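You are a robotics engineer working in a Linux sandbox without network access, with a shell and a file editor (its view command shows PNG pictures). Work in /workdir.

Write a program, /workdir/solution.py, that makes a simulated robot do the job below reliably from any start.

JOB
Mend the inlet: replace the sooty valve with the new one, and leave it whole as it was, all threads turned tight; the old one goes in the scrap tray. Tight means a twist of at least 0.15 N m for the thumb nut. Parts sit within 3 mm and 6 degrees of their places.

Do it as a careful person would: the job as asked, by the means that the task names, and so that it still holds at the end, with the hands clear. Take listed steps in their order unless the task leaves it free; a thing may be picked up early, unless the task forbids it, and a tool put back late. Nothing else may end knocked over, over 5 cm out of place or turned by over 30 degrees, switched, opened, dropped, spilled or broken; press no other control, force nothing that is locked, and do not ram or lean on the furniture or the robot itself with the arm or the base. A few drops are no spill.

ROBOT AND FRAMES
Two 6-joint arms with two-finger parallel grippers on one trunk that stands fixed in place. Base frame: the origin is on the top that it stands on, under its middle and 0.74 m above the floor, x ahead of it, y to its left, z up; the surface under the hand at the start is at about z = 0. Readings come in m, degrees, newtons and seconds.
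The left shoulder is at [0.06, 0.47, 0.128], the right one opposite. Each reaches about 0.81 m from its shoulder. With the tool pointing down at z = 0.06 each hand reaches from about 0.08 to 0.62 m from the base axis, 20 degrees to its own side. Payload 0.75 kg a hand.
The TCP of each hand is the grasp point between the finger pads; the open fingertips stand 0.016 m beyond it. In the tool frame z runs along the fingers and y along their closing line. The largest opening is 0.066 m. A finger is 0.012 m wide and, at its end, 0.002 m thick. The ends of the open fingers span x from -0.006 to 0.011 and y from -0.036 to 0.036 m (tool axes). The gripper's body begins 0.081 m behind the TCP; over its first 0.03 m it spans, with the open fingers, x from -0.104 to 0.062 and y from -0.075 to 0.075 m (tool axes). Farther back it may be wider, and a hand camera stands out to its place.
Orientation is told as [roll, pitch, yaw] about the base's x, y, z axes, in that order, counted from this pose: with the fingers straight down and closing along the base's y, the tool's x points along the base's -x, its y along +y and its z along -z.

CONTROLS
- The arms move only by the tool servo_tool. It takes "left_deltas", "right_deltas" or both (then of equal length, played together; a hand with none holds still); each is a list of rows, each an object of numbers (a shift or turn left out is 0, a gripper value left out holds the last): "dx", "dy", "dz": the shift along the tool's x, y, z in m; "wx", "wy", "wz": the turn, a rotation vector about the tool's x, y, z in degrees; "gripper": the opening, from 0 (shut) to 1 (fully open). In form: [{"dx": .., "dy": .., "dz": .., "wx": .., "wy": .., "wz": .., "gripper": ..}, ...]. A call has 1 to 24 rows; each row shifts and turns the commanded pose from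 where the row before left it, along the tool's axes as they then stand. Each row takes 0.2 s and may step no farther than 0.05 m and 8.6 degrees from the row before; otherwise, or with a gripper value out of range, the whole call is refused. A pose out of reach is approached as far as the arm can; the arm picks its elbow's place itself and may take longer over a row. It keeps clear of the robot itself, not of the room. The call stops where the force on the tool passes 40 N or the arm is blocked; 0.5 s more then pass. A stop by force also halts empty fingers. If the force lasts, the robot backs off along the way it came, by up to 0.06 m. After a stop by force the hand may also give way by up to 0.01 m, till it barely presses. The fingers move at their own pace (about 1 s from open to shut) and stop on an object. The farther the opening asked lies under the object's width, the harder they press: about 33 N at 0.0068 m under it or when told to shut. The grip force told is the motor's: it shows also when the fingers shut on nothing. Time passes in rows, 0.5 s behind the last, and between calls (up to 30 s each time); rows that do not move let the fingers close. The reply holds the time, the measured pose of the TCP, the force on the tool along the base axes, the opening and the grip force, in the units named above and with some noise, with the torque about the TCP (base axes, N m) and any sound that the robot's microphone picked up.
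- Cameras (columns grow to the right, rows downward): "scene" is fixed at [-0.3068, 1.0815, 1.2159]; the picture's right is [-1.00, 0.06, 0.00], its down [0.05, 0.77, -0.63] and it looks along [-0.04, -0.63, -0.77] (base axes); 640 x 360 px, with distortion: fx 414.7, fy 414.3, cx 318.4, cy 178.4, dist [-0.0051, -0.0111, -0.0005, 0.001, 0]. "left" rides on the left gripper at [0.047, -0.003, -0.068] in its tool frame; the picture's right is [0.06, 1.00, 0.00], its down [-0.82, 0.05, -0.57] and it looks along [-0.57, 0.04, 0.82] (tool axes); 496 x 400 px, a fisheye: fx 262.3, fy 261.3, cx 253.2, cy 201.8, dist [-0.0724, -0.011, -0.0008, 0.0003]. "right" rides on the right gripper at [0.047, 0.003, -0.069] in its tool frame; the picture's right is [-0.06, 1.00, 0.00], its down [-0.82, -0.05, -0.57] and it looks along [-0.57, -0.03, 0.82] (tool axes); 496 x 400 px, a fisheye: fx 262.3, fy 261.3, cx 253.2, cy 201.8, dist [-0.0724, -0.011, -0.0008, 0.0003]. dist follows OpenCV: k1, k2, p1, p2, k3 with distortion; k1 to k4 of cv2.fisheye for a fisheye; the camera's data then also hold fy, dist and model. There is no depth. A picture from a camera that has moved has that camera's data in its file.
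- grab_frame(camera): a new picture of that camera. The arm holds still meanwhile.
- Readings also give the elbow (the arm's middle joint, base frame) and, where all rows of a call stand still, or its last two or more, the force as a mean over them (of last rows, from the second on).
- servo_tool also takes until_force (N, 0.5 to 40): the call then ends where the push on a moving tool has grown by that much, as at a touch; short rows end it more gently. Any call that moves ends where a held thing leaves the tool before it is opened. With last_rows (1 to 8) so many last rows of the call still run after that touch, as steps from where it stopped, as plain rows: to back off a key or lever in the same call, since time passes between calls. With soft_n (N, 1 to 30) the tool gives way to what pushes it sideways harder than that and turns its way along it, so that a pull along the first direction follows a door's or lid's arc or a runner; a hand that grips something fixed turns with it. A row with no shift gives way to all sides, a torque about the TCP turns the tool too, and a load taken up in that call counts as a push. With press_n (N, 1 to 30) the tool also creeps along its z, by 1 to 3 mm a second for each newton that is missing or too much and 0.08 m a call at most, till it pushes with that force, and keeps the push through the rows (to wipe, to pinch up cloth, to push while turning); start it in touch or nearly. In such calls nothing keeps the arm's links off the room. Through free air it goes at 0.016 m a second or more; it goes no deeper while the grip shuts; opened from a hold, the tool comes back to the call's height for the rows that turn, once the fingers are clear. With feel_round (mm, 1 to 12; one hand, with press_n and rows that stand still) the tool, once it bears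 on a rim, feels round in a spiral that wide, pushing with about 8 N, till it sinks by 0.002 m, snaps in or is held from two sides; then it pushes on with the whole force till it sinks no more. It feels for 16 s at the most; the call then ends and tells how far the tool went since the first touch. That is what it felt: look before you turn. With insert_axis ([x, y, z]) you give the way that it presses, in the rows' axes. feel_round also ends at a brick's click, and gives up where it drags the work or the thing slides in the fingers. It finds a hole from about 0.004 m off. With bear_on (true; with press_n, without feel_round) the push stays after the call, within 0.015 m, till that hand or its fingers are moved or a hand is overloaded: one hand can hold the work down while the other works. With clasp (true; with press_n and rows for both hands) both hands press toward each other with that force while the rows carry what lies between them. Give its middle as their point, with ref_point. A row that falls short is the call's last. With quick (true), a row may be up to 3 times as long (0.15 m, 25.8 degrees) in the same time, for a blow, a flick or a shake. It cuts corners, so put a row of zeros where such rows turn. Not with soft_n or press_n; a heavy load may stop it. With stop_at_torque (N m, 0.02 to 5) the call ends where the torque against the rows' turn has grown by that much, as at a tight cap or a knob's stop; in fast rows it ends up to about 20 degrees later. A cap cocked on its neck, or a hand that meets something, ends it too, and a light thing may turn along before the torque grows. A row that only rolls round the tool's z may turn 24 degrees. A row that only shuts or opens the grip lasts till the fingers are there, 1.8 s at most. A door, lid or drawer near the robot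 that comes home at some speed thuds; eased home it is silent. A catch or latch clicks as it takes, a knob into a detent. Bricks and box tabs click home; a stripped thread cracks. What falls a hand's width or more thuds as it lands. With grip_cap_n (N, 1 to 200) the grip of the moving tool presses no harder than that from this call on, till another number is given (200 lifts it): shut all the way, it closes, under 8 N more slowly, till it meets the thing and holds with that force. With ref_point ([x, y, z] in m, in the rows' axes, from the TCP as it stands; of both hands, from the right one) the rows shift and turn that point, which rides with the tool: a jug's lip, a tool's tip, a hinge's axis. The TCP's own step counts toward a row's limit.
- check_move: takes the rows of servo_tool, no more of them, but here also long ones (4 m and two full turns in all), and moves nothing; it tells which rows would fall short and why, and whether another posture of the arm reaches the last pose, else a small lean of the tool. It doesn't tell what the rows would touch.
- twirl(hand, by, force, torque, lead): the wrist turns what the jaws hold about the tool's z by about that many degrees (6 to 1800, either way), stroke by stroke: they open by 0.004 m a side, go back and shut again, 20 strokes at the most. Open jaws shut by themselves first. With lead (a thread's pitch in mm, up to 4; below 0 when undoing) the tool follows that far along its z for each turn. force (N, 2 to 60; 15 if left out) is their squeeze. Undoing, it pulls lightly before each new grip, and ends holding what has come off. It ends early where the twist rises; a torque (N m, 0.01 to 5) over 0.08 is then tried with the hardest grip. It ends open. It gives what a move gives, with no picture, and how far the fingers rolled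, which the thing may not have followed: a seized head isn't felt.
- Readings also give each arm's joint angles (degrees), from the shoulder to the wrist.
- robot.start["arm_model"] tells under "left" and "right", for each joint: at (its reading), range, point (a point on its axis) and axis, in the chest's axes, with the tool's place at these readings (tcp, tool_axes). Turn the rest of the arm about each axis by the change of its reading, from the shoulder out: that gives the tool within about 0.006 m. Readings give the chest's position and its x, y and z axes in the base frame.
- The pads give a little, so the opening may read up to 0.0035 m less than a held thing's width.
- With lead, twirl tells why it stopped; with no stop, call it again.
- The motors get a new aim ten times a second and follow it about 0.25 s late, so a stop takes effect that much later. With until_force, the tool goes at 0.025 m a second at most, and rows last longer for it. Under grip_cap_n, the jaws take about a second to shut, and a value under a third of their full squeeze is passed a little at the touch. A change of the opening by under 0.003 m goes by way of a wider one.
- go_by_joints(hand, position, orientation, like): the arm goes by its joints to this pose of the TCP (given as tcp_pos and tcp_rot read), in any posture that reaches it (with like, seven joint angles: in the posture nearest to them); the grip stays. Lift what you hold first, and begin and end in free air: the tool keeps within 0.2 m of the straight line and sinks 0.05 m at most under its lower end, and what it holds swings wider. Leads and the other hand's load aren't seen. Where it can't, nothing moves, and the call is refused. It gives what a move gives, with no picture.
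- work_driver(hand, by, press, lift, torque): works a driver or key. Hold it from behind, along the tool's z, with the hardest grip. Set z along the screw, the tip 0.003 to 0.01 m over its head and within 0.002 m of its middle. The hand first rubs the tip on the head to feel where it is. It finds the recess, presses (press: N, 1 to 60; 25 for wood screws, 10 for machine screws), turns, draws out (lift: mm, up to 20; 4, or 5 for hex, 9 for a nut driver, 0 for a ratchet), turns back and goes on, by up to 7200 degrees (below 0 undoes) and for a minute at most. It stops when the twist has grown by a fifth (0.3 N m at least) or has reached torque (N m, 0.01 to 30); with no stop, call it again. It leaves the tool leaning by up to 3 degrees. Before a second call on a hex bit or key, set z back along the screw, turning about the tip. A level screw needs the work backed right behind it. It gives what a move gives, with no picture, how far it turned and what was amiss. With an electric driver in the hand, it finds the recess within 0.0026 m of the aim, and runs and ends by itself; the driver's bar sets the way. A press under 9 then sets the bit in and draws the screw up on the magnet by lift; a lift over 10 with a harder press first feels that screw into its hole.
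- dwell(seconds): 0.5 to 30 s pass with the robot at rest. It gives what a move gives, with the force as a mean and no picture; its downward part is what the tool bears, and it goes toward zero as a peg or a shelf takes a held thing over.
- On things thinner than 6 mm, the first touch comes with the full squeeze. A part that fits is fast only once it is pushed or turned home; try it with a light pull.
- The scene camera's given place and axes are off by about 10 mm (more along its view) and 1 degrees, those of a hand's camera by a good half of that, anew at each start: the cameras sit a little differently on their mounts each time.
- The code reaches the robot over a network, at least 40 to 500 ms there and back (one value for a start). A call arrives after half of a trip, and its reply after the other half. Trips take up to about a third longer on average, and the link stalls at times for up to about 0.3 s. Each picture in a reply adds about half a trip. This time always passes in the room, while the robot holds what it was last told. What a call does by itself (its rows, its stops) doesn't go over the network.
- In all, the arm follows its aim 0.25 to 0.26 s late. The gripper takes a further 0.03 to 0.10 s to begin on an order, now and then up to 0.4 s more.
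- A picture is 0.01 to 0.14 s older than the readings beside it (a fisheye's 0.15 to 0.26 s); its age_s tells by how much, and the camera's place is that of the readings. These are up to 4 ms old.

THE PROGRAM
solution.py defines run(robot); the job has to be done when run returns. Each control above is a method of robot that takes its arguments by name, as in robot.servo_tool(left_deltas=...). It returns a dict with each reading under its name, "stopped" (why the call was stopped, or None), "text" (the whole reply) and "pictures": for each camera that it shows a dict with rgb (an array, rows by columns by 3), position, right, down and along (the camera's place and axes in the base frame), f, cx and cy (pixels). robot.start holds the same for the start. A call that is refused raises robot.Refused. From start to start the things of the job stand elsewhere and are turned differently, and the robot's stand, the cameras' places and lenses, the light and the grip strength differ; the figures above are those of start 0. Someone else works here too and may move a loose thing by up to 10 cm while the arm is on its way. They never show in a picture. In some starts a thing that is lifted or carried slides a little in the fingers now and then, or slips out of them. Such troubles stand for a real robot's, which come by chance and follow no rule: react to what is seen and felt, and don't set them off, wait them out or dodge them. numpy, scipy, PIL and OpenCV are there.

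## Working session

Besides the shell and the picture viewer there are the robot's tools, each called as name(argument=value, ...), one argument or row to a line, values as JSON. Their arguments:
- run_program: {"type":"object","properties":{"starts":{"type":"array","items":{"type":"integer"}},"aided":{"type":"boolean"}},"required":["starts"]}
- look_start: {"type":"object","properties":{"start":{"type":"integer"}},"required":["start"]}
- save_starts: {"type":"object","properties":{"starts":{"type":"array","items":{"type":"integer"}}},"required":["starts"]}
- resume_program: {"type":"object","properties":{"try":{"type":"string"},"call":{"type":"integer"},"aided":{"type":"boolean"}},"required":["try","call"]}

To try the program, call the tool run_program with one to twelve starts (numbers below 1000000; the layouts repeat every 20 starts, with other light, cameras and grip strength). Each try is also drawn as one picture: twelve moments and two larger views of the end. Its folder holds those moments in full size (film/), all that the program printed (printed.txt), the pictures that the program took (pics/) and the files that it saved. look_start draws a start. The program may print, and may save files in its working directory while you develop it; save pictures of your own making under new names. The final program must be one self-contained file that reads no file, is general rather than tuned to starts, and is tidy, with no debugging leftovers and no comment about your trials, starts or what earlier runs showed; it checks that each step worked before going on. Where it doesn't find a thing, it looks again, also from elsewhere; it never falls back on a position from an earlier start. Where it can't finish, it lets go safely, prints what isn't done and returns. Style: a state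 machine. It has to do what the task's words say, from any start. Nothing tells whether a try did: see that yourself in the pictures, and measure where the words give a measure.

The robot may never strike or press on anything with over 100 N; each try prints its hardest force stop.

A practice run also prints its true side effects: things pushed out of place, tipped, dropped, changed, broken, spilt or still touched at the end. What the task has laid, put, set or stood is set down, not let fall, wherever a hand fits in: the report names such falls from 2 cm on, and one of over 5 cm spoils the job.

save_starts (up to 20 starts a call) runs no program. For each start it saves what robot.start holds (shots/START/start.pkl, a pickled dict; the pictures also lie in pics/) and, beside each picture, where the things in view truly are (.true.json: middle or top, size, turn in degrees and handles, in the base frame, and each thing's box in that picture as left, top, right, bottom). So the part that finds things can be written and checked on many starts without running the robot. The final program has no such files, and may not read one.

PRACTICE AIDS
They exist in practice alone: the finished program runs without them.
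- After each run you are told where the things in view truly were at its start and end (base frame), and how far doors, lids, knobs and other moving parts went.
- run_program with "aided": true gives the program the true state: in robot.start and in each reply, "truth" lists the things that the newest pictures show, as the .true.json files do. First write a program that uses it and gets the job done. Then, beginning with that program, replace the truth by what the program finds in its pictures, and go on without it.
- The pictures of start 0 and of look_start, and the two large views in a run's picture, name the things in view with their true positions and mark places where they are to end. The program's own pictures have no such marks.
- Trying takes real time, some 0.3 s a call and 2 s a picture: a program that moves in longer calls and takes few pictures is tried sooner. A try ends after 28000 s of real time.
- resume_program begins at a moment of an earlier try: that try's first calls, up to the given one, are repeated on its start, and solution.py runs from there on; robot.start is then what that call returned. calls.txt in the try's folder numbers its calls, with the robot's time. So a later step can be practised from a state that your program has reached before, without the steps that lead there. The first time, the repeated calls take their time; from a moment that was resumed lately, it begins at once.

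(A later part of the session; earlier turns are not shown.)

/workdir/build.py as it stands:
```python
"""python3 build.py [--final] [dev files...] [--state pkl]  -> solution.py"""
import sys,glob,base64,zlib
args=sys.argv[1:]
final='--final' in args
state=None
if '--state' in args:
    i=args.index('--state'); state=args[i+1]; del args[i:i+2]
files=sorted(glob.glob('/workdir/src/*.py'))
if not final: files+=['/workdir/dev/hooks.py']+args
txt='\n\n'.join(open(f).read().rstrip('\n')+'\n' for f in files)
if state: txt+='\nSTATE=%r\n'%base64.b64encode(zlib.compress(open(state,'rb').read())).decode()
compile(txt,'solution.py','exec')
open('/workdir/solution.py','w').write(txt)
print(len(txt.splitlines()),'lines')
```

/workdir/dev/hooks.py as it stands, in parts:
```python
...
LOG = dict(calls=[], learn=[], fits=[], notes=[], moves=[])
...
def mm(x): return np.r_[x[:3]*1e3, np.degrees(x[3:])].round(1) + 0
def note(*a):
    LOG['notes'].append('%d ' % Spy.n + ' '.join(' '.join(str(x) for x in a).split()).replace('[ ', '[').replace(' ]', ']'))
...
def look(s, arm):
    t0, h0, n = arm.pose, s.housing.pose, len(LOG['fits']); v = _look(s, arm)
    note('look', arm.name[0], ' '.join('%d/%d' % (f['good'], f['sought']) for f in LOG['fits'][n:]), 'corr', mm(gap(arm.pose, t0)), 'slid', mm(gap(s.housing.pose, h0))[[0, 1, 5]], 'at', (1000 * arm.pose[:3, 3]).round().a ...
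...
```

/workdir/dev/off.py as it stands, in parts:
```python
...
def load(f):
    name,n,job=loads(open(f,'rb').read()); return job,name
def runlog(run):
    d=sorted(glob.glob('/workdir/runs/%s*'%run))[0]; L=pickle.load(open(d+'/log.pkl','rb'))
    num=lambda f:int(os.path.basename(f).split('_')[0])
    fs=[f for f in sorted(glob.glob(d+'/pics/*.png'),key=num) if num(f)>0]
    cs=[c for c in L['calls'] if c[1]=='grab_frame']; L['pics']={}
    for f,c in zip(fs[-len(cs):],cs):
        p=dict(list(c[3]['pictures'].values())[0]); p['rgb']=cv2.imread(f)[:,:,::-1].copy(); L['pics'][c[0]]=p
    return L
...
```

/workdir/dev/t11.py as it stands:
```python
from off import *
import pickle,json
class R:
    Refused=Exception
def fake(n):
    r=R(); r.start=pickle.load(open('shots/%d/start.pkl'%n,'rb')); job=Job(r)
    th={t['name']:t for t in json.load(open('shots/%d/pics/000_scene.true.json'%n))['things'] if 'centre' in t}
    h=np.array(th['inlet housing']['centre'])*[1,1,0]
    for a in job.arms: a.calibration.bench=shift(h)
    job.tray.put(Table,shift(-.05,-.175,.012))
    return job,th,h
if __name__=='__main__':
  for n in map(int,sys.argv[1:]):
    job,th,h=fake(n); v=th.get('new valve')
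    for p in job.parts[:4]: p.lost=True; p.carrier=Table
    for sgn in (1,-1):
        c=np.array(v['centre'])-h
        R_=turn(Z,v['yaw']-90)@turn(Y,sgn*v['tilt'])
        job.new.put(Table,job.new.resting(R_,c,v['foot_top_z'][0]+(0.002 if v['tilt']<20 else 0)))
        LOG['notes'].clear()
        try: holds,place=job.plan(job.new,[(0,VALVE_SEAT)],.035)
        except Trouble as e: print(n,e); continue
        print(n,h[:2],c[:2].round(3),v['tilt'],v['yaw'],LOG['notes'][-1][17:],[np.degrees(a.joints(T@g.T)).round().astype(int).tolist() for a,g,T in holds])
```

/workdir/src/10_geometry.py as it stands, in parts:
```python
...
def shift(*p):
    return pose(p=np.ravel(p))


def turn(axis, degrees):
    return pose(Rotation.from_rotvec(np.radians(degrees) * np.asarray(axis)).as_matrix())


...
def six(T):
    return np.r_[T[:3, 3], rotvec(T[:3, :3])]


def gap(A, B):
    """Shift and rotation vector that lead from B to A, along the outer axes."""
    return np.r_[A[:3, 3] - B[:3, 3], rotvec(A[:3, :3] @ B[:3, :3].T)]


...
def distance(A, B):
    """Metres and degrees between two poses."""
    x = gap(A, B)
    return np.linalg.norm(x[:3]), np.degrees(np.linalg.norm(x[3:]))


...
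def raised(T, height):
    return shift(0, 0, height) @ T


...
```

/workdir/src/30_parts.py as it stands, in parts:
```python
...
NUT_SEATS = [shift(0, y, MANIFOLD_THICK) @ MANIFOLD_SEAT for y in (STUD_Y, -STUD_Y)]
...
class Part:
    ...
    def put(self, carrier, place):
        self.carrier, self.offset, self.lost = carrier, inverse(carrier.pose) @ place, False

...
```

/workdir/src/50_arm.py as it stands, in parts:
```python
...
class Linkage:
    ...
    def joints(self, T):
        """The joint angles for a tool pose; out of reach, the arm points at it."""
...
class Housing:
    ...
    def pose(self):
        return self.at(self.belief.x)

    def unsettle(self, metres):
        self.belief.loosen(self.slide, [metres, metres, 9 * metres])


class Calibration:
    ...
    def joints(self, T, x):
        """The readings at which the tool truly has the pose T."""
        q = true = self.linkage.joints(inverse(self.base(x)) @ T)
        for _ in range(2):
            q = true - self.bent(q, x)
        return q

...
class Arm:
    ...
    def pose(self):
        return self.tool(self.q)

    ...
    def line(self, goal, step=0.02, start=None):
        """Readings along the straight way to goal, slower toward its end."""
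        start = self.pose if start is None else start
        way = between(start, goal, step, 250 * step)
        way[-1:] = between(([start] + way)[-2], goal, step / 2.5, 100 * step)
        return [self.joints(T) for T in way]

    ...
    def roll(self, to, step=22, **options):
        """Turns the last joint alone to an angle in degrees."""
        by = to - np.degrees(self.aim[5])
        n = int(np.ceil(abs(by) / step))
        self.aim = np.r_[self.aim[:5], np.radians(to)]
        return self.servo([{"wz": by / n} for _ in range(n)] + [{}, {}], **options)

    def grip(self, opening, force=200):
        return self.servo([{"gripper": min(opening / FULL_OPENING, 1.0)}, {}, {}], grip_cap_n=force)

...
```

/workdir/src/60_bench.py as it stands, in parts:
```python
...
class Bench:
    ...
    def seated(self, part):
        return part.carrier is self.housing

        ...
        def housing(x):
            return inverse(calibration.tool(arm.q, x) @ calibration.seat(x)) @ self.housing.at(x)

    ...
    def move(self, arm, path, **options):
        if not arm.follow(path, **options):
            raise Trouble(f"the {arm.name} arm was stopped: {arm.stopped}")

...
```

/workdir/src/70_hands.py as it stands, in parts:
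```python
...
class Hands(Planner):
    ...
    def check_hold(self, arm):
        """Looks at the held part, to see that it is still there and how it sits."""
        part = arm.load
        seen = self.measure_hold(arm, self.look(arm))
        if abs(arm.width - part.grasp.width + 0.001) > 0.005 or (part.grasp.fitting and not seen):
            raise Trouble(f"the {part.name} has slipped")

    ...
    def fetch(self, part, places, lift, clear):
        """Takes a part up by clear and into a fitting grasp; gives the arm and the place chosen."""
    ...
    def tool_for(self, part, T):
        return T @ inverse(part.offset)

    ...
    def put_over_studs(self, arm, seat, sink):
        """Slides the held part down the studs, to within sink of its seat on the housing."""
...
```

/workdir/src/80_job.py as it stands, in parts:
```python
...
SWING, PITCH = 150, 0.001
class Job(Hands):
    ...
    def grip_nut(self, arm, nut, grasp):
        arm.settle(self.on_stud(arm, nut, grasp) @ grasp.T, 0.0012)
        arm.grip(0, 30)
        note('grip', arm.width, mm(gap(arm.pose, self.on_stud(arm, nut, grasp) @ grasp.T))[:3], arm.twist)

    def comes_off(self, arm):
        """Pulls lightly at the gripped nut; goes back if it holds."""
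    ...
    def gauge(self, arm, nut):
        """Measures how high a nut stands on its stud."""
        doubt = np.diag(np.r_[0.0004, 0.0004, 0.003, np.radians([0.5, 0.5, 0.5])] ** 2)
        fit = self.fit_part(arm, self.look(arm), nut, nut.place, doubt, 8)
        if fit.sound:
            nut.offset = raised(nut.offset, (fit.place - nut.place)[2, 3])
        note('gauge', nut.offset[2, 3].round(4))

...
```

run_program(
  starts=[0],
  aided=true,
)

```text
start 0: the program ran to its end; ended at 486 s after 242 calls; force stops 0; side effects: none; picture: runs/010_start0/film.png
truly, at the start (base frame, m): new valve middle [0.248, 0.078, 0.03], turned -173.0 degrees; inlet manifold middle [0.245, -0.08, 0.13], turned -90.0 degrees; thumb nut middle [0.26, -0.042, 0.135], turned -90.0 degrees; thumb nut middle [0.26, -0.118, 0.135], turned -90.0 degrees; sooty valve middle [0.26, -0.08, 0.094], turned -90.0 degrees; scrap tray top [0.21, -0.255, 0.016], turned -90.0 degrees; scrap tray middle [0.21, -0.255, 0.027], turned -90.0 degrees; inlet housing middle [0.26, -0.08, 0.07], turned -90.0 degrees; reed valve board middle [0.26, -0.08, 0.021], turned -90.0 degrees; reed valve leaflet middle [0.517, -0.046, 0.133], turned -91.0 degrees; workshop manual middle [0.505, -0.48, 0.009], turned -84.0 degrees
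truly, at the end (base frame, m): new valve middle [0.26, -0.08, 0.095], turned 90.0 degrees; inlet manifold middle [0.245, -0.081, 0.13], turned -90.0 degrees; thumb nut middle [0.098, -0.197, 0.018], turned -75.0 degrees; thumb nut middle [0.043, -0.239, 0.018], turned -10.0 degrees; sooty valve middle [0.214, -0.251, 0.033], turned -90.0 degrees; scrap tray top [0.211, -0.254, 0.016], turned -90.0 degrees; inlet housing middle [0.26, -0.08, 0.07], turned -90.0 degrees; reed valve board middle [0.26, -0.08, 0.021], turned -90.0 degrees; scrap tray middle [0.211, -0.254, 0.027], turned -90.0 degrees; reed valve leaflet middle [0.517, -0.046, 0.133], turned -91.0 degrees
calls 242 pics 43 cpu 30
```

```bash
cd /workdir && d=$(ls -d runs/* | tail -1); echo $d; cut -c1-150 $d/notes.txt | grep -v "grip 0" | tail -90
```

```text
runs/010_start0
89 look r 199/250 corr [0.1 0.1 0.2 0. 0. -0.2] slid [-0.1 0. 0.] at [0 -37 149]
89 fit thumb nut 45/66 moved [0.1 0.1 -0.2 0. -0.2 0.] tilt 0
89 gauge 0.1185
102 look r 201/252 corr [0. 0. 0. 0. 0. 0.] slid [-0.1 -0.1 0.] at [-1 -37 150]
102 fit thumb nut 44/68 moved [0. 0.1 -0.1 0.2 -0.1 0.] tilt 0
102 gauge 0.1209
114 pull [-0.4 -0.5 2.8] 0.019 0.0
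116 look r 132/197 132/197 132/197 corr [-0.1 -0.1 0. 0. 0.1 0.] slid [-0.2 0.5 0.] at [-1 -38 168]
116 fit thumb nut 46/58 moved [0. -0.1 -2.4 0.2 -0.7 0.3] tilt 1
120 look r 17/17 corr [0. 0. 0. 0. 0. 0.] slid [0. 0. 0.] at [-217 -159 51]
120 fit thumb nut 46/53 moved [0.4 0.2 -0.3 -0.3 -0.6 0.2] tilt 1
122 set down thumb nut [0.3 1.4 1.4 0.5 0. 0.4]
125 look r 33/36 corr [-0.4 -1.6 -1.8 -0.3 0. 0.3] slid [0. 0.1 0.1] at [-220 -162 68]
125 fit thumb nut 46/53 moved [-0.5 -2.1 0. -1.3 0.2 -0.1] tilt 1
125 lies thumb nut [-0.2 -0.7 0. -0.8 0.2 0.2]
125 == lift_manifold
125 plan manifold right g52 [-1. 1. 111.] to [14. -330. 0.] cpu 0.2
127 look r 155/194 corr [1.3 0.3 1.8 0.3 -0.3 -0.1] slid [0.1 0.1 0.1] at [-9 1 176]
133 look r 96/101 corr [0.2 0.5 -0.8 0.1 -0.1 0.] slid [0.1 0.1 0.] at [-10 0 160]
133 fit manifold 110/129 moved [0. 0.1 -0.4 0.2 0. 0.] tilt 0
136 look r 0/0 corr [0. 0. 0. 0. 0. 0.] slid [0. 0. 0.] at [5 -326 43]
136 fit manifold 116/129 moved [0. 0. 0.1 0. 0. 0.] tilt 1
138 set down manifold [0.1 0.1 -0.2 0.3 0. -0.1]
141 look r 0/0 corr [0. 0. 0. 0. 0. 0.] slid [0. 0. 0.] at [7 -330 64]
141 fit manifold 120/135 moved [0.8 -0.4 0.1 -0.7 0. 0.] tilt 0
141 lies manifold [0.9 -0.3 0.1 -0.4 0. 0.]
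141 == scrap_old
141 plan sooty valve right g61 [-0. 1. 104.] to [-50. -177. 33.] cpu 0.9
144 look r 180/200 corr [-0.2 -0.5 1.5 0.1 0. 0.] slid [0. 0. 0.] at [1 2 154]
151 look r 63/64 corr [0.1 -0.1 -1.5 -0.1 0. 0.] slid [0. 0. 0.] at [-1 5 147]
151 fit sooty valve 99/120 moved [0.1 0.2 -0.2 0.3 0.1 0.1] tilt 0
153 look r 37/46 corr [-0.3 -0.4 -0.6 0. 0. 0.] slid [0. 0. -0.1] at [-49 -171 66]
153 fit sooty valve 82/120 moved [-0.1 0. -0.1 0. 0.1 0.1] tilt 1
153 fit sooty valve 76/120 moved [-0.3 -2.3 1.7 -9.3 -0.3 1.] tilt 3
153 fit sooty valve 81/124 moved [-0.1 2.3 -1.3 12. 0.2 -0.2] tilt 1
153 fit sooty valve 77/123 moved [0.2 -5.1 1.9 -22.4 -0.7 0.] tilt 3
153 fit sooty valve 63/121 moved [0.2 4. -5. 18.8 -0.6 -1.6] tilt 6
159 set down sooty valve [2.3 3.3 5.9 1.1 -0.7 0.]
162 look r 37/61 37/61 36/61 corr [0. -0.2 -0.2 0. 0. -0.1] slid [0. 0. -0.1] at [-50 -173 80]
162 fit sooty valve 86/106 moved [0.4 0.6 7.3 -1. -0.4 -0.2] tilt 0
162 lies sooty valve [2.7 3.9 7.3 0.1 -1.1 -0.1]
162 == fit_valve
162 plan new valve left g69 [-12. 160. 42.] to [-0. 1. 104.] cpu 1.1
165 look l 32/37 corr [0.3 2.3 -2.7 0.6 0.1 -0.2] slid [-0.1 -0.2 0.1] at [-20 164 84]
165 fit new valve 131/131 moved [1. -0.4 -3.2 1.9 0.2 -0.5] tilt 5
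173 look l 41/41 corr [0. -0.1 0.2 -0.1 0. 0.] slid [0. 0. 0.] at [-10 163 75]
173 fit new valve 156/167 moved [-0.3 0. -0.1 -0.4 -0.2 0.2] tilt 5
176 look l 23/25 corr [0. 0. 0. 0. 0. 0.] slid [0. 0. 0.] at [-1 0 142]
176 fit new valve 148/167 moved [0. 0.1 -0.1 0. 0. 0.] tilt 1
181 look l 26/30 corr [0. 0. 0. 0. 0. 0.] slid [0. 0. 0.] at [-1 -1 141]
181 fit new valve 152/166 moved [0. 0. 0. 0. 0. 0.] tilt 0
187 over [0. -0.4 2.1 -0.3 0. 0.]
188 pressed [1.8 -1.4 0. -0.6 -0.5 0.1]
189 look l 29/33 corr [0. 0. 0. 0. 0. 0.] slid [0. 0. 0.] at [1 -2 138]
189 fit new valve 152/166 moved [0. 0. 0. 0. 0. 0.] tilt 1
189 seen [1.8 -1.4 0. -0.6 -0.5 0.1]
195 look l 28/32 corr [0. 0. 0. 0. 0. 0.] slid [0. 0. 0.] at [0 -1 143]
195 fit new valve 149/166 moved [0. 0. 0. 0. 0. 0.] tilt 0
201 over [0.5 -0.5 2.3 -0.2 -0.2 0.1]
202 pressed [-0.3 -2.2 0.2 -0.6 -0.1 -0.1]
203 look l 29/33 corr [0. 0. 0. 0. 0. 0.] slid [0. 0. 0.] at [-1 -2 138]
203 fit new valve 153/166 moved [0. 0. 0. 0. -0.1 0.] tilt 1
203 seen [-0.3 -2.2 0.2 -0.6 -0.2 -0.1]
208 look l 28/30 corr [0. 0. 0. 0. 0. 0.] slid [0. 0. 0.] at [0 0 140]
208 fit new valve 153/166 moved [0. 0. 0. 0. 0. 0.] tilt 0
214 over [-0.8 0.8 -0.1 0.2 0.1 -0.1]
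215 pressed [0.4 -0.4 -3.8 -0.1 0. 0.]
216 look l 30/33 corr [-0.7 -0.6 0.8 -0.2 0.1 0.] slid [0.1 0. 0.] at [-1 -1 135]
216 fit new valve 160/166 moved [0. 0. 0. 0. 0. 0.] tilt 0
216 seen [-0.5 -1. -3. -0.3 0. 0.]
217 home [-0.3 -0.9 -1.9 -0.1 0.2 0.1]
220 look l 166/191 corr [0.4 0.2 1.5 -0.2 0.2 0.2] slid [-0.4 -0.4 0.1] at [0 14 146]
220 == fit_manifold
220 plan manifold right g52 [15. -330. 0.] to [-1. 0. 111.] cpu 0.1
223 look r 0/0 corr [0. 0. 0. 0. 0. 0.] slid [0. 0. 0.] at [7 -329 65]
223 fit manifold 108/128 moved [-0.3 -0.1 -1.5 0.1 0. 0.1] tilt 0
229 look r 0/0 corr [0. 0. 0. 0. 0. 0.] slid [0. 0. 0.] at [5 -330 54]
229 fit manifold 115/131 moved [-1.6 0. 0.3 0.1 -0.1 0.1] tilt 0
231 look r 89/93 corr [0.1 0. 0.4 -0.2 0.1 0.] slid [-0.2 -0.3 0.] at [-7 -1 161]
231 fit manifold 122/135 moved [0. 0. -0.1 0. 0.1 0.] tilt 1
236 look r 89/94 corr [0. 0.1 0. 0. 0.1 0.] slid [0. -0.1 0.] at [-8 0 155]
236 fit manifold 118/135 moved [0. 0. 0. 0. 0. 0.] tilt 0
236 over [-0.1 0.1 2.6 0. 0.2 0.]
237 pressed [0.1 -0.5 -5.7 0.2 0. 0.]
238 look r 92/98 corr [0. 0. 0. 0. 0.1 0.] slid [-0.1 -0.1 -0.1] at [-8 -1 147]
238 fit manifold 118/136 moved [0. 0. 0. 0. 0. 0.] tilt 0
238 seen [0.2 -0.4 -5.7 0.2 0. 0.]
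239 home [0.7 -0.7 -1.5 0.2 -0.2 0.1]
242 look r 178/194 corr [0. 0.5 1.6 0. -0.1 0.1] slid [0.4 -0.2 0.] at [-8 -2 178]
242 == fit_nut
```

```bash
cd /workdir && grep -E "pull|found" runs/010_start0/notes.txt; python3 dev/show.py 010 144 151 162 176 189 216 220 231 242 -c 3 -s 1.1 -m 2
```

```text
8 found scrap tray True [-50.6 -176.9 3. -0.3 1.2 0.1]
8 found new valve False [0. 0. 0. 0. 0. 0.]
15 found new valve True [-11.7 159.9 41.9 -5.2 2.6 -82.3]
55 pull [-0.1 -0.5 1.9] 0.019 -0.03
63 pull [-0.1 -0.2 4.2] 0.0198 0.01
114 pull [-0.4 -0.5 2.8] 0.019 0.0
```

View /workdir/tmp/m.png

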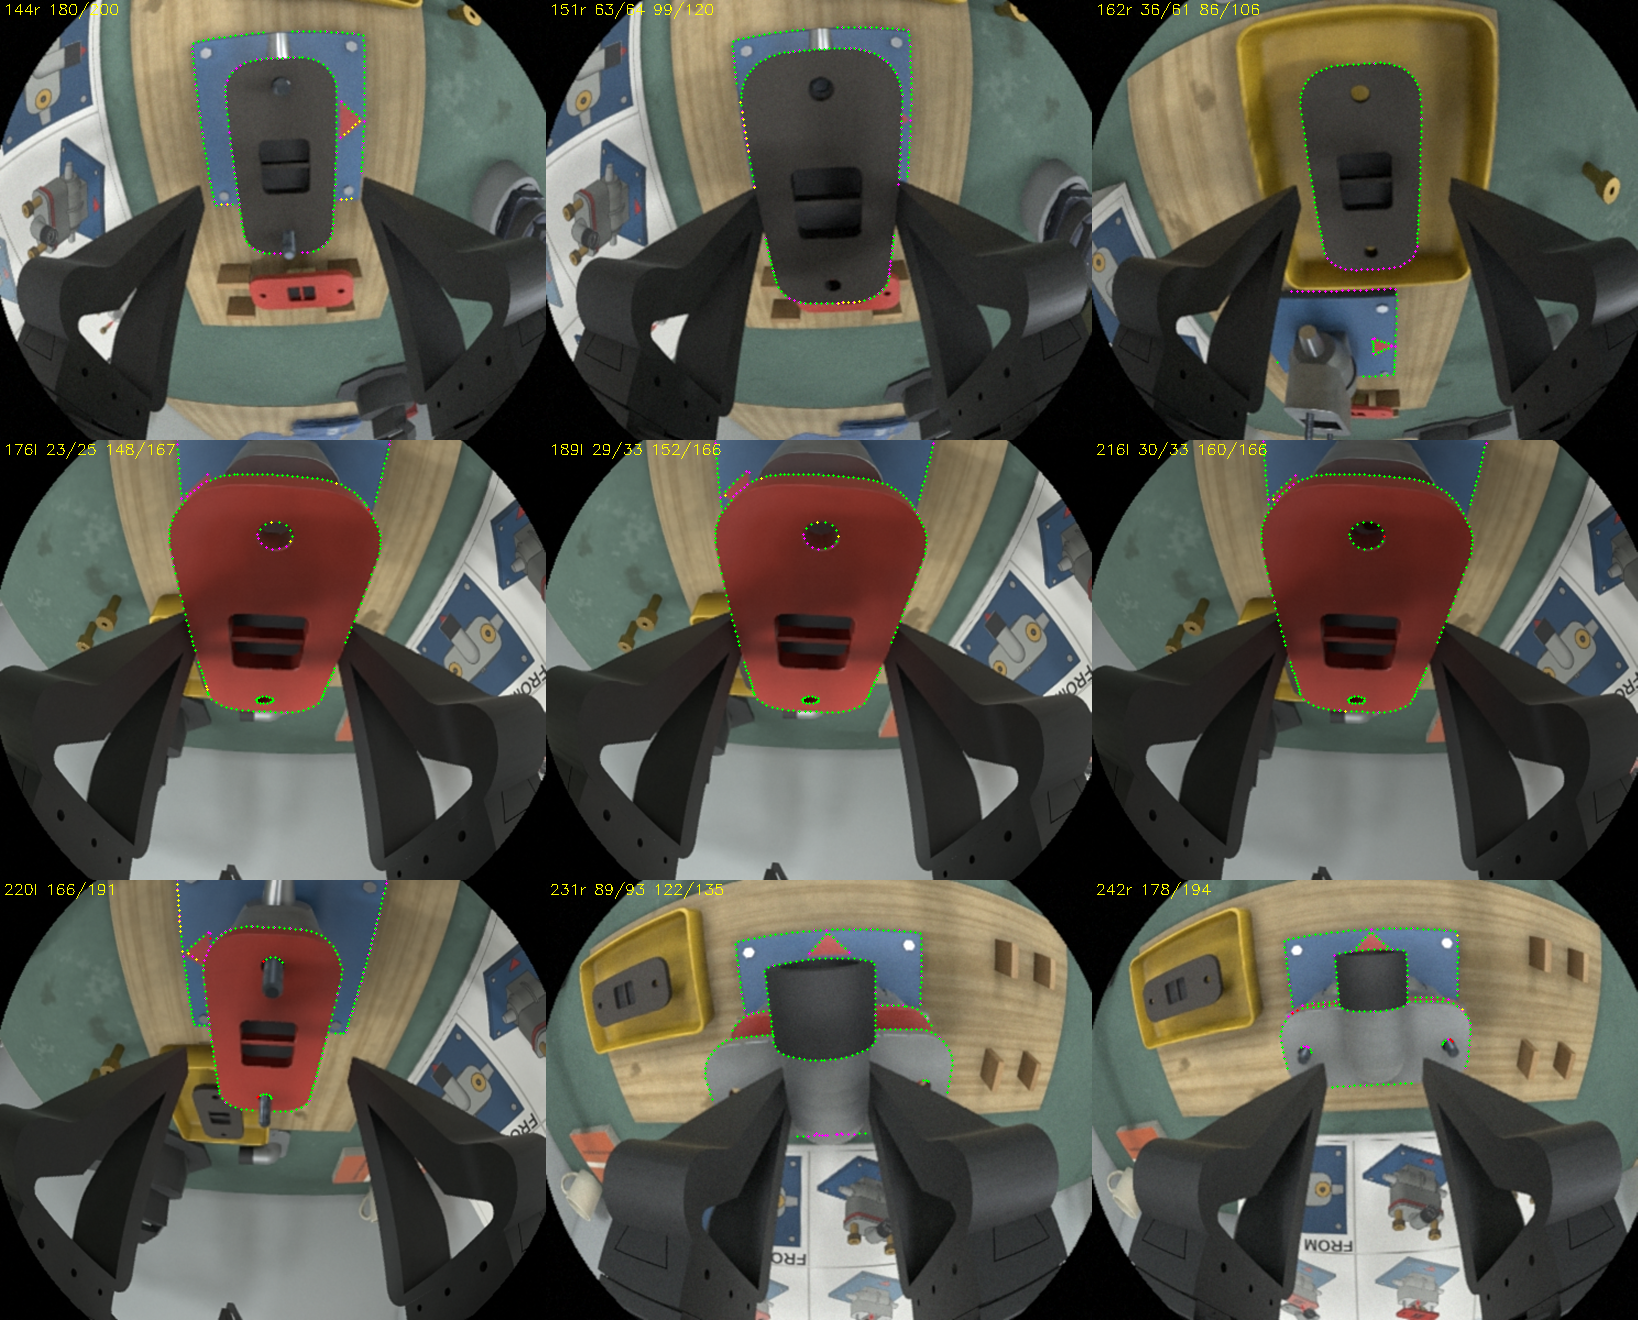

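```bash
cd /workdir
cat > dev/e3.py <<'E'
def fit_nut(self):
    nut = next(nut for nut in self.nuts if not self.seated(nut))
    free = [seat for seat in NUT_SEATS if all(distance(seat, other.offset)[0] > 0.02 for other in self.nuts if self.seated(other))]
    arm, place = self.fetch(nut, [(0, self.housing.pose @ seat) for seat in free], 0.03, 0.02)
    grasp = nut.grasp
    seat = min(free, key=lambda seat: distance(self.housing.pose @ seat, place)[0])
    seat = min((seat @ turn(Z, a) for a in range(0, 360, 5)), key=lambda T: abs(np.degrees(arm.joints(self.tool_for(nut, self.housing.pose @ T))[5]) + SWING))
    self.put_over_studs(arm, seat, 1)
    note('offset', mm(six(nut.offset)))
    z0 = arm.pose[2, 3]
    for to in (-50, 50, 150):
        arm.roll(to, 10, stop_at_torque=0.15)
        note('roll', to, arm.stopped, arm.twist, mm(gap(nut.place, self.housing.pose @ seat))[:3], self.arms[0].robot and LOG['calls'][-1][3]['text'][-120:])
    self.check_hold(arm)
    note('h', mm(gap(nut.place, self.housing.pose @ seat))[:3])
    off = self.comes_off(arm)
    nut.put(self.housing, shift(0, 0, nut.place[2, 3] - seat[2, 3]) @ self.housing.pose @ seat)
    arm.load = None
    if off: return 'end'
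    for stroke in range(10):
        arm.grip(0.03)
        arm.roll(-SWING)
        self.gauge(arm, nut)
        self.grip_nut(arm, nut, grasp)
        self.move(arm, arm.line(raised(arm.pose, -0.002), 0.003), touching=True)
        for to in (0, 150):
            ok = arm.roll(to, 8, stop_at_torque=0.12)
            note('roll', to, np.degrees(arm.q[5]).round(1), arm.stopped, arm.twist)
            if not ok: break
        self.housing.unsettle(0.0003)
        if not ok: break
        nut.offset = raised(nut.offset, -PITCH * SWING / 180)
    note(LOG['calls'][-1][3]['text'])
    for k in range(14):
        arm.roll(np.degrees(arm.aim[5]) + 3, 3)
        note('step', np.degrees([arm.aim[5], arm.q[5]]).round(1), arm.stopped, arm.twist, arm.width, LOG['calls'][-1][3].get('sound'), LOG['calls'][-1][3]['text'][-60:])
        if k % 4 == 3: self.housing.unsettle(0.001); self.look(arm)
    arm.grip(0.03)
    self.gauge(arm, nut)
    return 'end'
Job.fit_nut = fit_nut
E
python3 build.py dev/e3.py --state runs/010_start0/state_242.pkl; tail -3 runs/010_start0/calls.txt | cut -c1-200
```

```text
1603 lines
240 483.7 s servo_tool
241 486.2 s servo_tool
242 486.3 s grab_frame
```

resume_program(
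  try="010_start0",
  call=242,
  aided=true,
)

```text
start 0: the program ran to its end; ended at 691 s after 99 calls; force stops 0; side effects: none; picture: runs/011_start0/film.png
truly, at the start (base frame, m): new valve middle [0.248, 0.078, 0.03], turned -173.0 degrees; inlet manifold middle [0.245, -0.08, 0.13], turned -90.0 degrees; thumb nut middle [0.26, -0.042, 0.135], turned -90.0 degrees; thumb nut middle [0.26, -0.118, 0.135], turned -90.0 degrees; sooty valve middle [0.26, -0.08, 0.094], turned -90.0 degrees; scrap tray top [0.21, -0.255, 0.016], turned -90.0 degrees; scrap tray middle [0.21, -0.255, 0.027], turned -90.0 degrees; inlet housing middle [0.26, -0.08, 0.07], turned -90.0 degrees; reed valve board middle [0.26, -0.08, 0.021], turned -90.0 degrees; reed valve leaflet middle [0.517, -0.046, 0.133], turned -91.0 degrees; workshop manual middle [0.505, -0.48, 0.009], turned -84.0 degrees
truly, at the end (base frame, m): new valve middle [0.259, -0.081, 0.094], turned 90.0 degrees; inlet manifold middle [0.245, -0.081, 0.13], turned -90.0 degrees; thumb nut middle [0.259, -0.119, 0.135], turned 45.0 degrees; thumb nut middle [0.043, -0.239, 0.018], turned -10.0 degrees; sooty valve middle [0.214, -0.252, 0.033], turned -90.0 degrees; scrap tray top [0.211, -0.254, 0.016], turned -90.0 degrees; inlet housing middle [0.26, -0.081, 0.07], turned -90.0 degrees; reed valve board middle [0.26, -0.08, 0.021], turned -90.0 degrees; scrap tray middle [0.211, -0.254, 0.027], turned -90.0 degrees; reed valve leaflet middle [0.517, -0.046, 0.133], turned -91.0 degrees
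calls 341 pics 17 cpu 18
```

```bash
cd /workdir && d=$(ls -d runs/* | tail -1); echo $d; cut -c1-600 $d/notes.txt | grep -v "grip 0" | tail -90
```

```text
runs/011_start0
242 plan thumb nut right g2 [-165. -119. -1.] to [-1. -38. 117.] cpu 0.4
244 look r 44/49 corr [-0.6 -1.5 -1.2 -0.2 0. 0.1] slid [0. 0. 0.] at [-164 -119 71]
244 fit thumb nut 43/51 moved [0. 0.3 -0.4 -0.2 0. -1.3] tilt 1
250 look r 34/35 corr [-0.1 -0.2 0.1 0.2 0. 0.] slid [0. 0. 0.] at [-164 -120 49]
250 fit thumb nut 42/54 moved [-0.3 -0.1 -0.2 -0.2 0.5 0.] tilt 1
253 look r 124/200 123/200 140/200 corr [0.4 0.4 1.4 -0.1 0.1 -0.2] slid [-0.1 0. 0.] at [-1 -38 169]
253 fit thumb nut 46/52 moved [0.4 0. 0.6 -0.3 -0.2 -0.1] tilt 1
257 look r 126/200 131/203 130/203 corr [0.2 0.3 0.1 0. 0. 0.] slid [0. 0. 0.] at [-1 -39 161]
257 fit thumb nut 47/53 moved [0. 0. 0. 0. -0.1 -0.1] tilt 0
263 over [0.6 0.3 2.4 0.1 -0.2 -0.3]
264 pressed [0.2 0.8 -4. 0.1 -0.1 0.2]
265 look r 123/193 122/197 123/197 corr [0.1 0. 0.1 0. 0. 0.] slid [-0.2 0.1 -0.1] at [-1 -38 153]
265 fit thumb nut 44/53 moved [0.2 -0.2 0.1 -0.3 -0.4 0.] tilt 0
265 seen [0.7 0.5 -3.8 -0.2 -0.5 0.3]
265 offset [1.2 0.7 30.3 89.6 -154.3 0.9]
266 roll -50 None 0.04 [-0.2 0.4 5.7] : [220.0, -120.0] chest position: [-0.0, -0.0001, 0.128] chest axes: [[1.0, 0.0, 0.0], [0.0, 1.0, 0.0], [0.0, 0.0, 1.0]]
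267 roll 50 None 0.0 [-0.1 1.4 5.6] 0, -220.0] chest position: [-0.0, -0.0001, 0.128] chest axes: [[1.0, 0.0, -0.0001], [0.0, 1.0, 0.0], [0.0001, 0.0, 1.0]]
268 roll 150 None 0.05 [0.7 0.9 5.] f: [20.0, -320.0] chest position: [-0.0, -0.0001, 0.128] chest axes: [[1.0, 0.0, 0.0], [0.0, 1.0, 0.0], [0.0, 0.0, 1.0]]
269 look r 162/183 corr [0. 0.1 -0.1 0. 0. 0.] slid [0.2 -0.1 0.] at [-1 -39 152]
269 fit thumb nut 39/50 moved [-0.3 -0.6 -0.4 -0.8 0.3 0.] tilt 0
269 h [0.3 0.5 4.5]
270 pull [-0.4 -0.4 0.] 0.0186 0.01
274 look r 174/258 172/258 172/258 corr [0. 0.1 0.1 0.1 0. 0.] slid [-0.3 -0.2 -0.1] at [-1 -39 153]
274 fit thumb nut 52/67 moved [0.2 0.3 0.6 -0.3 -0.1 0.] tilt 0
274 gauge 0.1221
278 roll 0 -0.6 None 0.05
279 roll 150 149.1 None 0.06
282 look r 178/260 178/260 178/260 corr [0. 0. 0.1 0. 0. -0.1] slid [-0.2 0.2 0.] at [-1 -37 152]
282 fit thumb nut 53/68 moved [0.3 0.2 0.4 -0.3 -0.2 0.] tilt 0
282 gauge 0.1217
286 roll 0 -0.3 None 0.03
287 roll 150 149.5 None 0.05
290 look r 177/257 178/257 178/257 corr [0. 0.1 0. 0. 0. -0.1] slid [0.1 0. 0.] at [-2 -38 151]
290 fit thumb nut 51/67 moved [0.3 0. 0. -0.2 -0.2 0.] tilt 0
290 gauge 0.1208
293 roll 0 -0.3 None 0.06
294 roll 150 149.2 None 0.02
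297 look r 178/260 177/260 177/260 corr [0. 0.1 0.1 0. 0. 0.] slid [-0.1 0.1 0.] at [-1 -38 150]
297 fit thumb nut 51/67 moved [0.2 0.2 0. 0. -0.2 0.] tilt 0
297 gauge 0.12
300 roll 0 -0.4 None 0.01
301 roll 150 149.0 None 0.06
304 look r 178/259 178/259 178/259 corr [0. 0.1 0.1 0. 0. 0.] slid [0. 0.2 0.] at [-1 -38 149]
304 fit thumb nut 51/68 moved [0.3 0.2 0.2 -0.1 -0.2 0.] tilt 0
304 gauge 0.1194
307 roll 0 -0.8 None 0.02
308 roll 150 149.1 None 0.04
311 look r 177/262 176/262 177/262 corr [0. 0.1 0.1 0. 0. -0.1] slid [0.1 0.1 0.] at [-1 -38 148]
311 fit thumb nut 49/68 moved [0.2 0. -0.2 -0.1 -0.2 0.] tilt 0
311 gauge 0.1183
314 roll 0 -1.0 None 0.03
315 roll 150 149.0 None 0.04
318 look r 179/261 179/261 179/261 corr [0. 0. -0.1 0. 0. 0.1] slid [0. 0.1 0.] at [-1 -37 148]
318 fit thumb nut 49/68 moved [0.5 0.2 0.4 -0.1 -0.2 0.] tilt 0
318 gauge 0.1179
322 roll 0 -74.1 stopped in row 11 (right hand): the torque grew by the amount asked; the commanded pose is now the measured one -0.15
322 time: 671.0 left_tcp_pos: [0.2151, 0.4241, 0.2753] left_tcp_rot: [-0.8, 1.0, -0.7] left_force: [-0.2, 0.3, -0.3] left_moment: [-0.02, -0.02, -0.03] left_grip_width: 0.0562 left_grasp_force: 0.1 left_joint angles: [15.2, -35.9, 0.0, 112.6, 1.1, 104.1, 14.7] left_elbow: [-0.0631, 0.503, 0.4059] right_tcp_pos: [0.2557, -0.1137, 0.1493] right_tcp_rot: [-1.3, -1.2, 134.8] right_force: [-0.9, -0.6, -0.2] right_moment: [0.01, -0.02, -0.15] right_grip_width: 0.0201 right_grasp_force: 32.7 right_joint angles: [60.8, 9.5, 0.0, 93.0, 0.8, 75.9, -74.2] right_elbow: [0.1128, -0.3749, 0.414] right joint
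323 step [-71.1 -73.4] None 0.16 0.0201 None st axes: [[1.0, 0.0, 0.0], [0.0, 1.0, 0.0], [0.0, 0.0, 1.0]]
324 step [-68.1 -70.5] None 0.21 0.0201 None st axes: [[1.0, 0.0, 0.0], [0.0, 1.0, 0.0], [0.0, 0.0, 1.0]]
325 step [-65.1 -68.1] None 0.21 0.0201 None st axes: [[1.0, 0.0, 0.0], [0.0, 1.0, 0.0], [0.0, 0.0, 1.0]]
326 step [-62.1 -65.3] None 0.26 0.0201 None st axes: [[1.0, 0.0, 0.0], [0.0, 1.0, 0.0], [0.0, 0.0, 1.0]]
327 look r 157/221 157/221 158/221 corr [-0.1 -0.3 -0.3 -0.2 0. 0.1] slid [0.4 -0.3 -0.3] at [-1 -38 149]
328 step [-59.1 -62.5] None 0.31 0.0201 None st axes: [[1.0, 0.0, 0.0], [0.0, 1.0, 0.0], [0.0, 0.0, 1.0]]
329 step [-56.1 -59.8] None 0.35 0.0201 None st axes: [[1.0, 0.0, 0.0], [0.0, 1.0, 0.0], [0.0, 0.0, 1.0]]
330 step [-53.1 -56.5] None 0.36 0.0201 None st axes: [[1.0, 0.0, 0.0], [0.0, 1.0, 0.0], [0.0, 0.0, 1.0]]
331 step [-50.1 -53.8] None 0.31 0.0201 None st axes: [[1.0, 0.0, 0.0], [0.0, 1.0, 0.0], [0.0, 0.0, 1.0]]
332 look r 157/206 corr [0. -0.2 -0.1 -0.1 0. 0.] slid [0. -0.3 -0.1] at [-2 -37 149]
333 step [-47.1 -50.6] None 0.31 0.0205 None st axes: [[1.0, 0.0, 0.0], [0.0, 1.0, 0.0], [0.0, 0.0, 1.0]]
334 step [-44.1 -47.4] None 0.32 0.0205 None st axes: [[1.0, 0.0, 0.0], [0.0, 1.0, 0.0], [0.0, 0.0, 1.0]]
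335 step [-41.1 -44.2] None 0.26 0.0205 None st axes: [[1.0, 0.0, 0.0], [0.0, 1.0, 0.0], [0.0, 0.0, 1.0]]
336 step [-38.1 -41.] None 0.2 0.0205 None st axes: [[1.0, 0.0, 0.0], [0.0, 1.0, 0.0], [0.0, 0.0, 1.0]]
337 look r 174/209 corr [-0.1 -0.2 0. -0.1 0. 0.] slid [-0.3 -0.4 0.] at [-2 -36 148]
338 step [-35.1 -37.6] None 0.15 0.0201 None st axes: [[1.0, 0.0, 0.0], [0.0, 1.0, 0.0], [0.0, 0.0, 1.0]]
339 step [-32.1 -33.9] None 0.12 0.0201 None st axes: [[1.0, 0.0, 0.0], [0.0, 1.0, 0.0], [0.0, 0.0, 1.0]]
341 look r 185/224 corr [0. -0.1 0. 0. 0. 0.] slid [0. -0.2 0.] at [-1 -38 149]
341 fit thumb nut 60/66 moved [0.1 -0.1 -0.4 -0.2 0. 0.] tilt 0
341 gauge 0.1175
```

```bash
cd /workdir && python3 - <<'E'
import sys; sys.path.insert(0,'dev')
from off import *
L=runlog('011')
for n,name,k,c in L['calls']:
    if n>=311 or n in (265,266,267,268,269,274,282):
        t=[(x['yaw'],x['centre']) for x in c.get('truth',[]) if x['name']=='thumb nut' and x['centre'][2]>.1]
        h=[x['yaw'] for x in c.get('truth',[]) if x['name']=='inlet housing']
        print(n,name[:5],t,h,c.get('right_tcp_rot',[0,0,0])[2],c.get('right_moment'),c.get('right_force'),[k for k in c if 'sound' in k or 'hear' in k], 'crack' in c['text'])
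print(list(L['calls'][-2][3].keys()))
E
```

```text
265 grab_ [(76.0, [0.26, -0.118, 0.141])] [-90.0] 0 None None [] False
266 servo [(-25.0, [0.26, -0.118, 0.141])] [-90.0] 110.2 [0.16, -0.11, 0.04] [0.7, 1.5, -1.3] [] False
267 servo [(-125.0, [0.26, -0.118, 0.14])] [-90.0] 10.1 [0.28, -0.25, 0.0] [1.7, 2.8, -6.7] [] False
268 servo [(135.0, [0.26, -0.118, 0.14])] [-90.0] -89.7 [-0.09, -0.08, 0.05] [1.9, 2.6, -0.7] [] False
269 grab_ [(135.0, [0.26, -0.118, 0.14])] [-90.0] 0 None None [] False
274 grab_ [(136.0, [0.26, -0.118, 0.14])] [-90.0] 0 None None [] False
282 grab_ [(-161.0, [0.26, -0.119, 0.139])] [-90.0] 0 None None [] False
311 grab_ [(79.0, [0.259, -0.119, 0.136])] [-90.0] 0 None None [] False
312 servo [(79.0, [0.259, -0.119, 0.136])] [-90.0] -149.1 [0.03, 0.01, 0.01] [0.1, 0.2, 0.2] [] False
313 servo [(80.0, [0.259, -0.119, 0.136])] [-90.0] -148.7 [0.0, 0.02, -0.01] [-1.1, -2.0, 1.2] [] False
314 servo [(-70.0, [0.259, -0.119, 0.136])] [-90.0] 61.7 [0.03, -0.11, 0.03] [-0.7, -0.6, 0.1] [] False
315 servo [(140.0, [0.259, -0.119, 0.135])] [-90.0] -88.2 [0.13, -0.17, 0.04] [-1.1, -1.2, 0.8] [] False
316 servo [(140.0, [0.259, -0.119, 0.135])] [-90.0] -88.6 [0.09, -0.04, 0.0] [-1.2, -0.1, -0.8] [] False
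317 servo [(140.0, [0.259, -0.119, 0.135])] [-90.0] -148.9 [0.08, -0.04, -0.01] [0.7, 0.7, -0.9] [] False
318 grab_ [(140.0, [0.259, -0.119, 0.135])] [-90.0] 0 None None [] False
319 servo [(140.0, [0.259, -0.119, 0.135])] [-90.0] -148.4 [0.1, -0.03, 0.01] [-0.7, -2.8, -1.7] [] False
320 servo [(140.0, [0.259, -0.119, 0.135])] [-90.0] -148.4 [-0.21, 0.01, 0.02] [-0.9, 0.0, 0.7] [] False
321 servo [(140.0, [0.259, -0.119, 0.135])] [-90.0] -148.1 [0.07, 0.05, -0.03] [-0.3, -1.1, 2.2] [] False
322 servo [(62.0, [0.259, -0.119, 0.135])] [-90.0] 134.8 [0.01, -0.02, -0.15] [-0.9, -0.6, -0.2] [] False
323 servo [(62.0, [0.259, -0.119, 0.135])] [-90.0] 134.1 [-0.05, 0.05, 0.16] [0.0, 0.3, -0.1] [] False
324 servo [(59.0, [0.259, -0.119, 0.135])] [-90.0] 131.2 [-0.06, 0.19, 0.21] [0.3, -0.5, 1.4] [] False
325 servo [(57.0, [0.259, -0.119, 0.135])] [-90.0] 128.8 [0.09, -0.13, 0.21] [-1.1, -1.9, 0.2] [] False
326 servo [(54.0, [0.259, -0.119, 0.135])] [-90.0] 126.0 [0.1, -0.19, 0.26] [-0.4, -2.1, -0.1] [] False
327 grab_ [(54.0, [0.259, -0.119, 0.135])] [-90.0] 0 None None [] False
328 servo [(51.0, [0.259, -0.119, 0.135])] [-90.0] 123.2 [0.08, -0.14, 0.31] [-0.1, -1.7, 0.1] [] False
329 servo [(49.0, [0.259, -0.119, 0.135])] [-90.0] 120.5 [0.04, -0.09, 0.35] [-0.5, -1.0, -0.7] [] False
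330 servo [(48.0, [0.259, -0.119, 0.135])] [-90.0] 117.2 [0.04, -0.03, 0.36] [0.2, -1.8, 0.2] [] False
331 servo [(47.0, [0.259, -0.119, 0.135])] [-90.0] 114.5 [-0.08, 0.07, 0.31] [1.5, 1.9, -0.2] [] False
332 grab_ [(47.0, [0.259, -0.119, 0.135])] [-90.0] 0 None None [] False
333 servo [(47.0, [0.259, -0.119, 0.135])] [-90.0] 111.4 [-0.05, 0.02, 0.31] [1.2, 1.5, -0.6] [] False
334 servo [(46.0, [0.259, -0.119, 0.135])] [-90.0] 108.2 [-0.04, 0.02, 0.32] [0.6, 2.1, 0.6] [] False
335 servo [(46.0, [0.259, -0.119, 0.135])] [-90.0] 105.0 [-0.16, 0.01, 0.26] [1.4, 3.9, 0.7] [] False
336 servo [(46.0, [0.259, -0.119, 0.135])] [-90.0] 101.8 [0.17, -0.16, 0.2] [0.0, 0.6, -0.2] [] False
337 grab_ [(46.0, [0.259, -0.119, 0.135])] [-90.0] 0 None None [] False
338 servo [(46.0, [0.259, -0.119, 0.135])] [-90.0] 98.4 [0.19, -0.17, 0.15] [-0.6, -0.3, 0.0] [] False
339 servo [(45.0, [0.259, -0.119, 0.135])] [-90.0] 94.7 [0.18, 0.04, 0.12] [1.4, 0.9, -0.1] [] False
340 servo [(45.0, [0.259, -0.119, 0.135])] [-90.0] 93.9 [0.04, -0.08, -0.02] [1.2, 0.6, 0.6] [] False
341 grab_ [(45.0, [0.259, -0.119, 0.135])] [-90.0] 0 None None [] False
['stopped', 'text', 'time', 'left_tcp_pos', 'left_tcp_rot', 'left_force', 'left_mean force', 'left_moment', 'left_grip_width', 'left_grasp_force', 'left_joint angles', 'left_elbow', 'right_tcp_pos', 'right_tcp_rot', 'right_force', 'right_mean force', 'right_moment', 'right_grip_width', 'right_grasp_force', 'right_joint angles', 'right_elbow', "right joints allow a turn about the tool's z of", 'chest position', 'chest axes', 'truth', 'pictures']
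```

```bash
cd /workdir
(python3 dev/t11.py 1 4 7 10 11 > tmp/a.txt &  python3 dev/t11.py 12 13 15 16 19 > tmp/b.txt; wait); cat tmp/a.txt tmp/b.txt; python3 - <<'E'
import json
for n in range(20):
    th={t['name']:t for t in json.load(open('/workdir/shots/%d/pics/000_scene.true.json'%n))['things'] if 'centre' in t}
    h=th['inlet housing']['centre']; v=th['new valve']; print(n,h[:2],[round(a-b,3) for a,b in zip(v['centre'][:2],h)],v['yaw'],v['tilt'],v['foot_top_z'])
E
```

```text
1 no hand can take the new valve as it lies
1 no hand can take the new valve as it lies
4 no hand can take the new valve as it lies
4 [0.31 0.02] [0.032 0.238] 51 152.0 left g22 [33. 240. 14.] right g65 [-18. 121. 128.] to [0. 0. 104.] cpu 8.7 [[-11, 5, 139, -65, 47, 61], [78, 36, 68, -43, 40, -37]]
7 [ 0.21 -0.03] [0.019 0.264] 80 174.0 left g41 [19. 270. 19.] right g61 [-101. 202. 128.] to [0. 0. 104.] cpu 10.9 [[-53, 7, 120, 8, 61, -52], [79, 33, 71, 33, 37, 23]]
7 [ 0.21 -0.03] [0.019 0.264] 80 174.0 left g8 [19. 258. 19.] right g60 [-101. 202. 128.] to [0. 0. 104.] cpu 9.7 [[-88, -6, 151, 67, 42, 39], [78, 35, 68, 36, 43, 65]]
10 [0.36 0.02] [0.02  0.145] 51 30.0 left g56 [19. 147. 14.] right g66 [-97. 1. 129.] to [0. 0. 104.] cpu 9.1 [[-41, 9, 131, -74, 12, -1], [81, 16, 103, -62, 39, -38]]
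10 no hand can take the new valve as it lies
11 no hand can take the new valve as it lies
11 [ 0.26 -0.03] [-0.174  0.164] 51 -92.0 left g36 [-174. 164. 2.] right g88 [-91. 128. 131.] to [0. 0. 104.] cpu 9.5 [[-110, 14, 126, 43, 62, -46], [71, 21, 92, 46, 35, 4]]
12 [ 0.31 -0.08] [-0.16   0.244] 51 -130.0 left g26 [-158. 242. 2.] right g60 [-18. 202. 128.] to [0. 0. 104.] cpu 8.7 [[-68, 32, 93, -17, 91, 68], [76, 32, 74, -37, 38, -58]]
12 [ 0.31 -0.08] [-0.16   0.244] 51 -130.0 left g6 [-162. 246. 2.] right g60 [-101. 202. 128.] to [0. 0. 104.] cpu 9.3 [[-99, 3, 142, 72, 35, -31], [66, 29, 78, 43, 42, 5]]
13 no hand can take the new valve as it lies
13 [0.31 0.02] [-0.156  0.154] 51 137.0 left g21 [-154. 156. 2.] right g69 [-99. 121. 127.] to [0. 0. 104.] cpu 9.5 [[-46, 3, 143, -57, 49, 41], [72, 35, 61, 17, 53, -69]]
15 no hand can take the new valve as it lies
15 [ 0.26 -0.03] [-0.037  0.236] 51 -142.0 left g52 [-39. 238. 14.] right g61 [-19. 202. 128.] to [0. 0. 104.] cpu 9.2 [[-30, -5, 153, -87, 33, 16], [78, 37, 64, -20, 37, -80]]
16 no hand can take the new valve as it lies
16 no hand can take the new valve as it lies
19 [0.26 0.02] [-0.125  0.194] 80 -97.0 left g27 [-131. 194. 18.] right g65 [-102. 2. 128.] to [0. 0. 104.] cpu 9.5 [[-76, 15, 112, -2, 76, 23], [66, 10, 110, 62, 35, 10]]
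19 [0.26 0.02] [-0.125  0.194] 80 -97.0 left g6 [-119. 194. 18.] right g60 [-101. 122. 128.] to [0. 0. 104.] cpu 8.6 [[-82, 0, 130, 13, 48, 7], [73, 30, 77, 40, 38, 13]]
0 [0.26, -0.08] [-0.012, 0.158] -173.0 5 [0.009, 0.051]
1 [0.21, 0.02] [-0.005, 0.16] -6.0 51 [-0.004, 0.052]
2 [0.21, -0.03] [-0.128, 0.202] 110.0 80 [-0.004, 0.047]
3 [0.31, 0.02] [-0.095, 0.218] 43.0 51 [-0.004, 0.052]
4 [0.31, 0.02] [0.032, 0.238] 152.0 51 [-0.004, 0.052]
5 [0.31, -0.03] [-0.018, 0.144] 158.0 6 [0.008, 0.053]
6 [0.36, 0.02] [-0.114, 0.057] 74.0 0 [0.012, 0.045]
7 [0.21, -0.03] [0.019, 0.264] 174.0 80 [-0.004, 0.047]
8 [0.31, 0.02] [-0.074, 0.247] 106.0 4 [0.009, 0.05]
9 [0.26, 0.02] [-0.148, 0.072] -166.0 0 [0.0, 0.033]
10 [0.36, 0.02] [0.02, 0.145] 30.0 51 [-0.004, 0.052]
11 [0.26, -0.03] [-0.174, 0.164] -92.0 51 [-0.016, 0.04]
12 [0.31, -0.08] [-0.16, 0.244] -130.0 51 [-0.016, 0.04]
13 [0.31, 0.02] [-0.156, 0.154] 137.0 51 [-0.016, 0.04]
14 [0.31, -0.03] [-0.106, 0.198] 119.0 0 [0.012, 0.045]
15 [0.26, -0.03] [-0.037, 0.236] -142.0 51 [-0.004, 0.052]
16 [0.26, 0.02] [-0.173, 0.03] 100.0 51 [-0.016, 0.04]
17 [0.26, -0.03] [-0.118, 0.116] -85.0 0 [0.012, 0.045]
18 [0.26, 0.02] [-0.044, 0.111] -177.0 0 [0.012, 0.045]
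19 [0.26, 0.02] [-0.125, 0.194] -97.0 80 [-0.005, 0.047]
```

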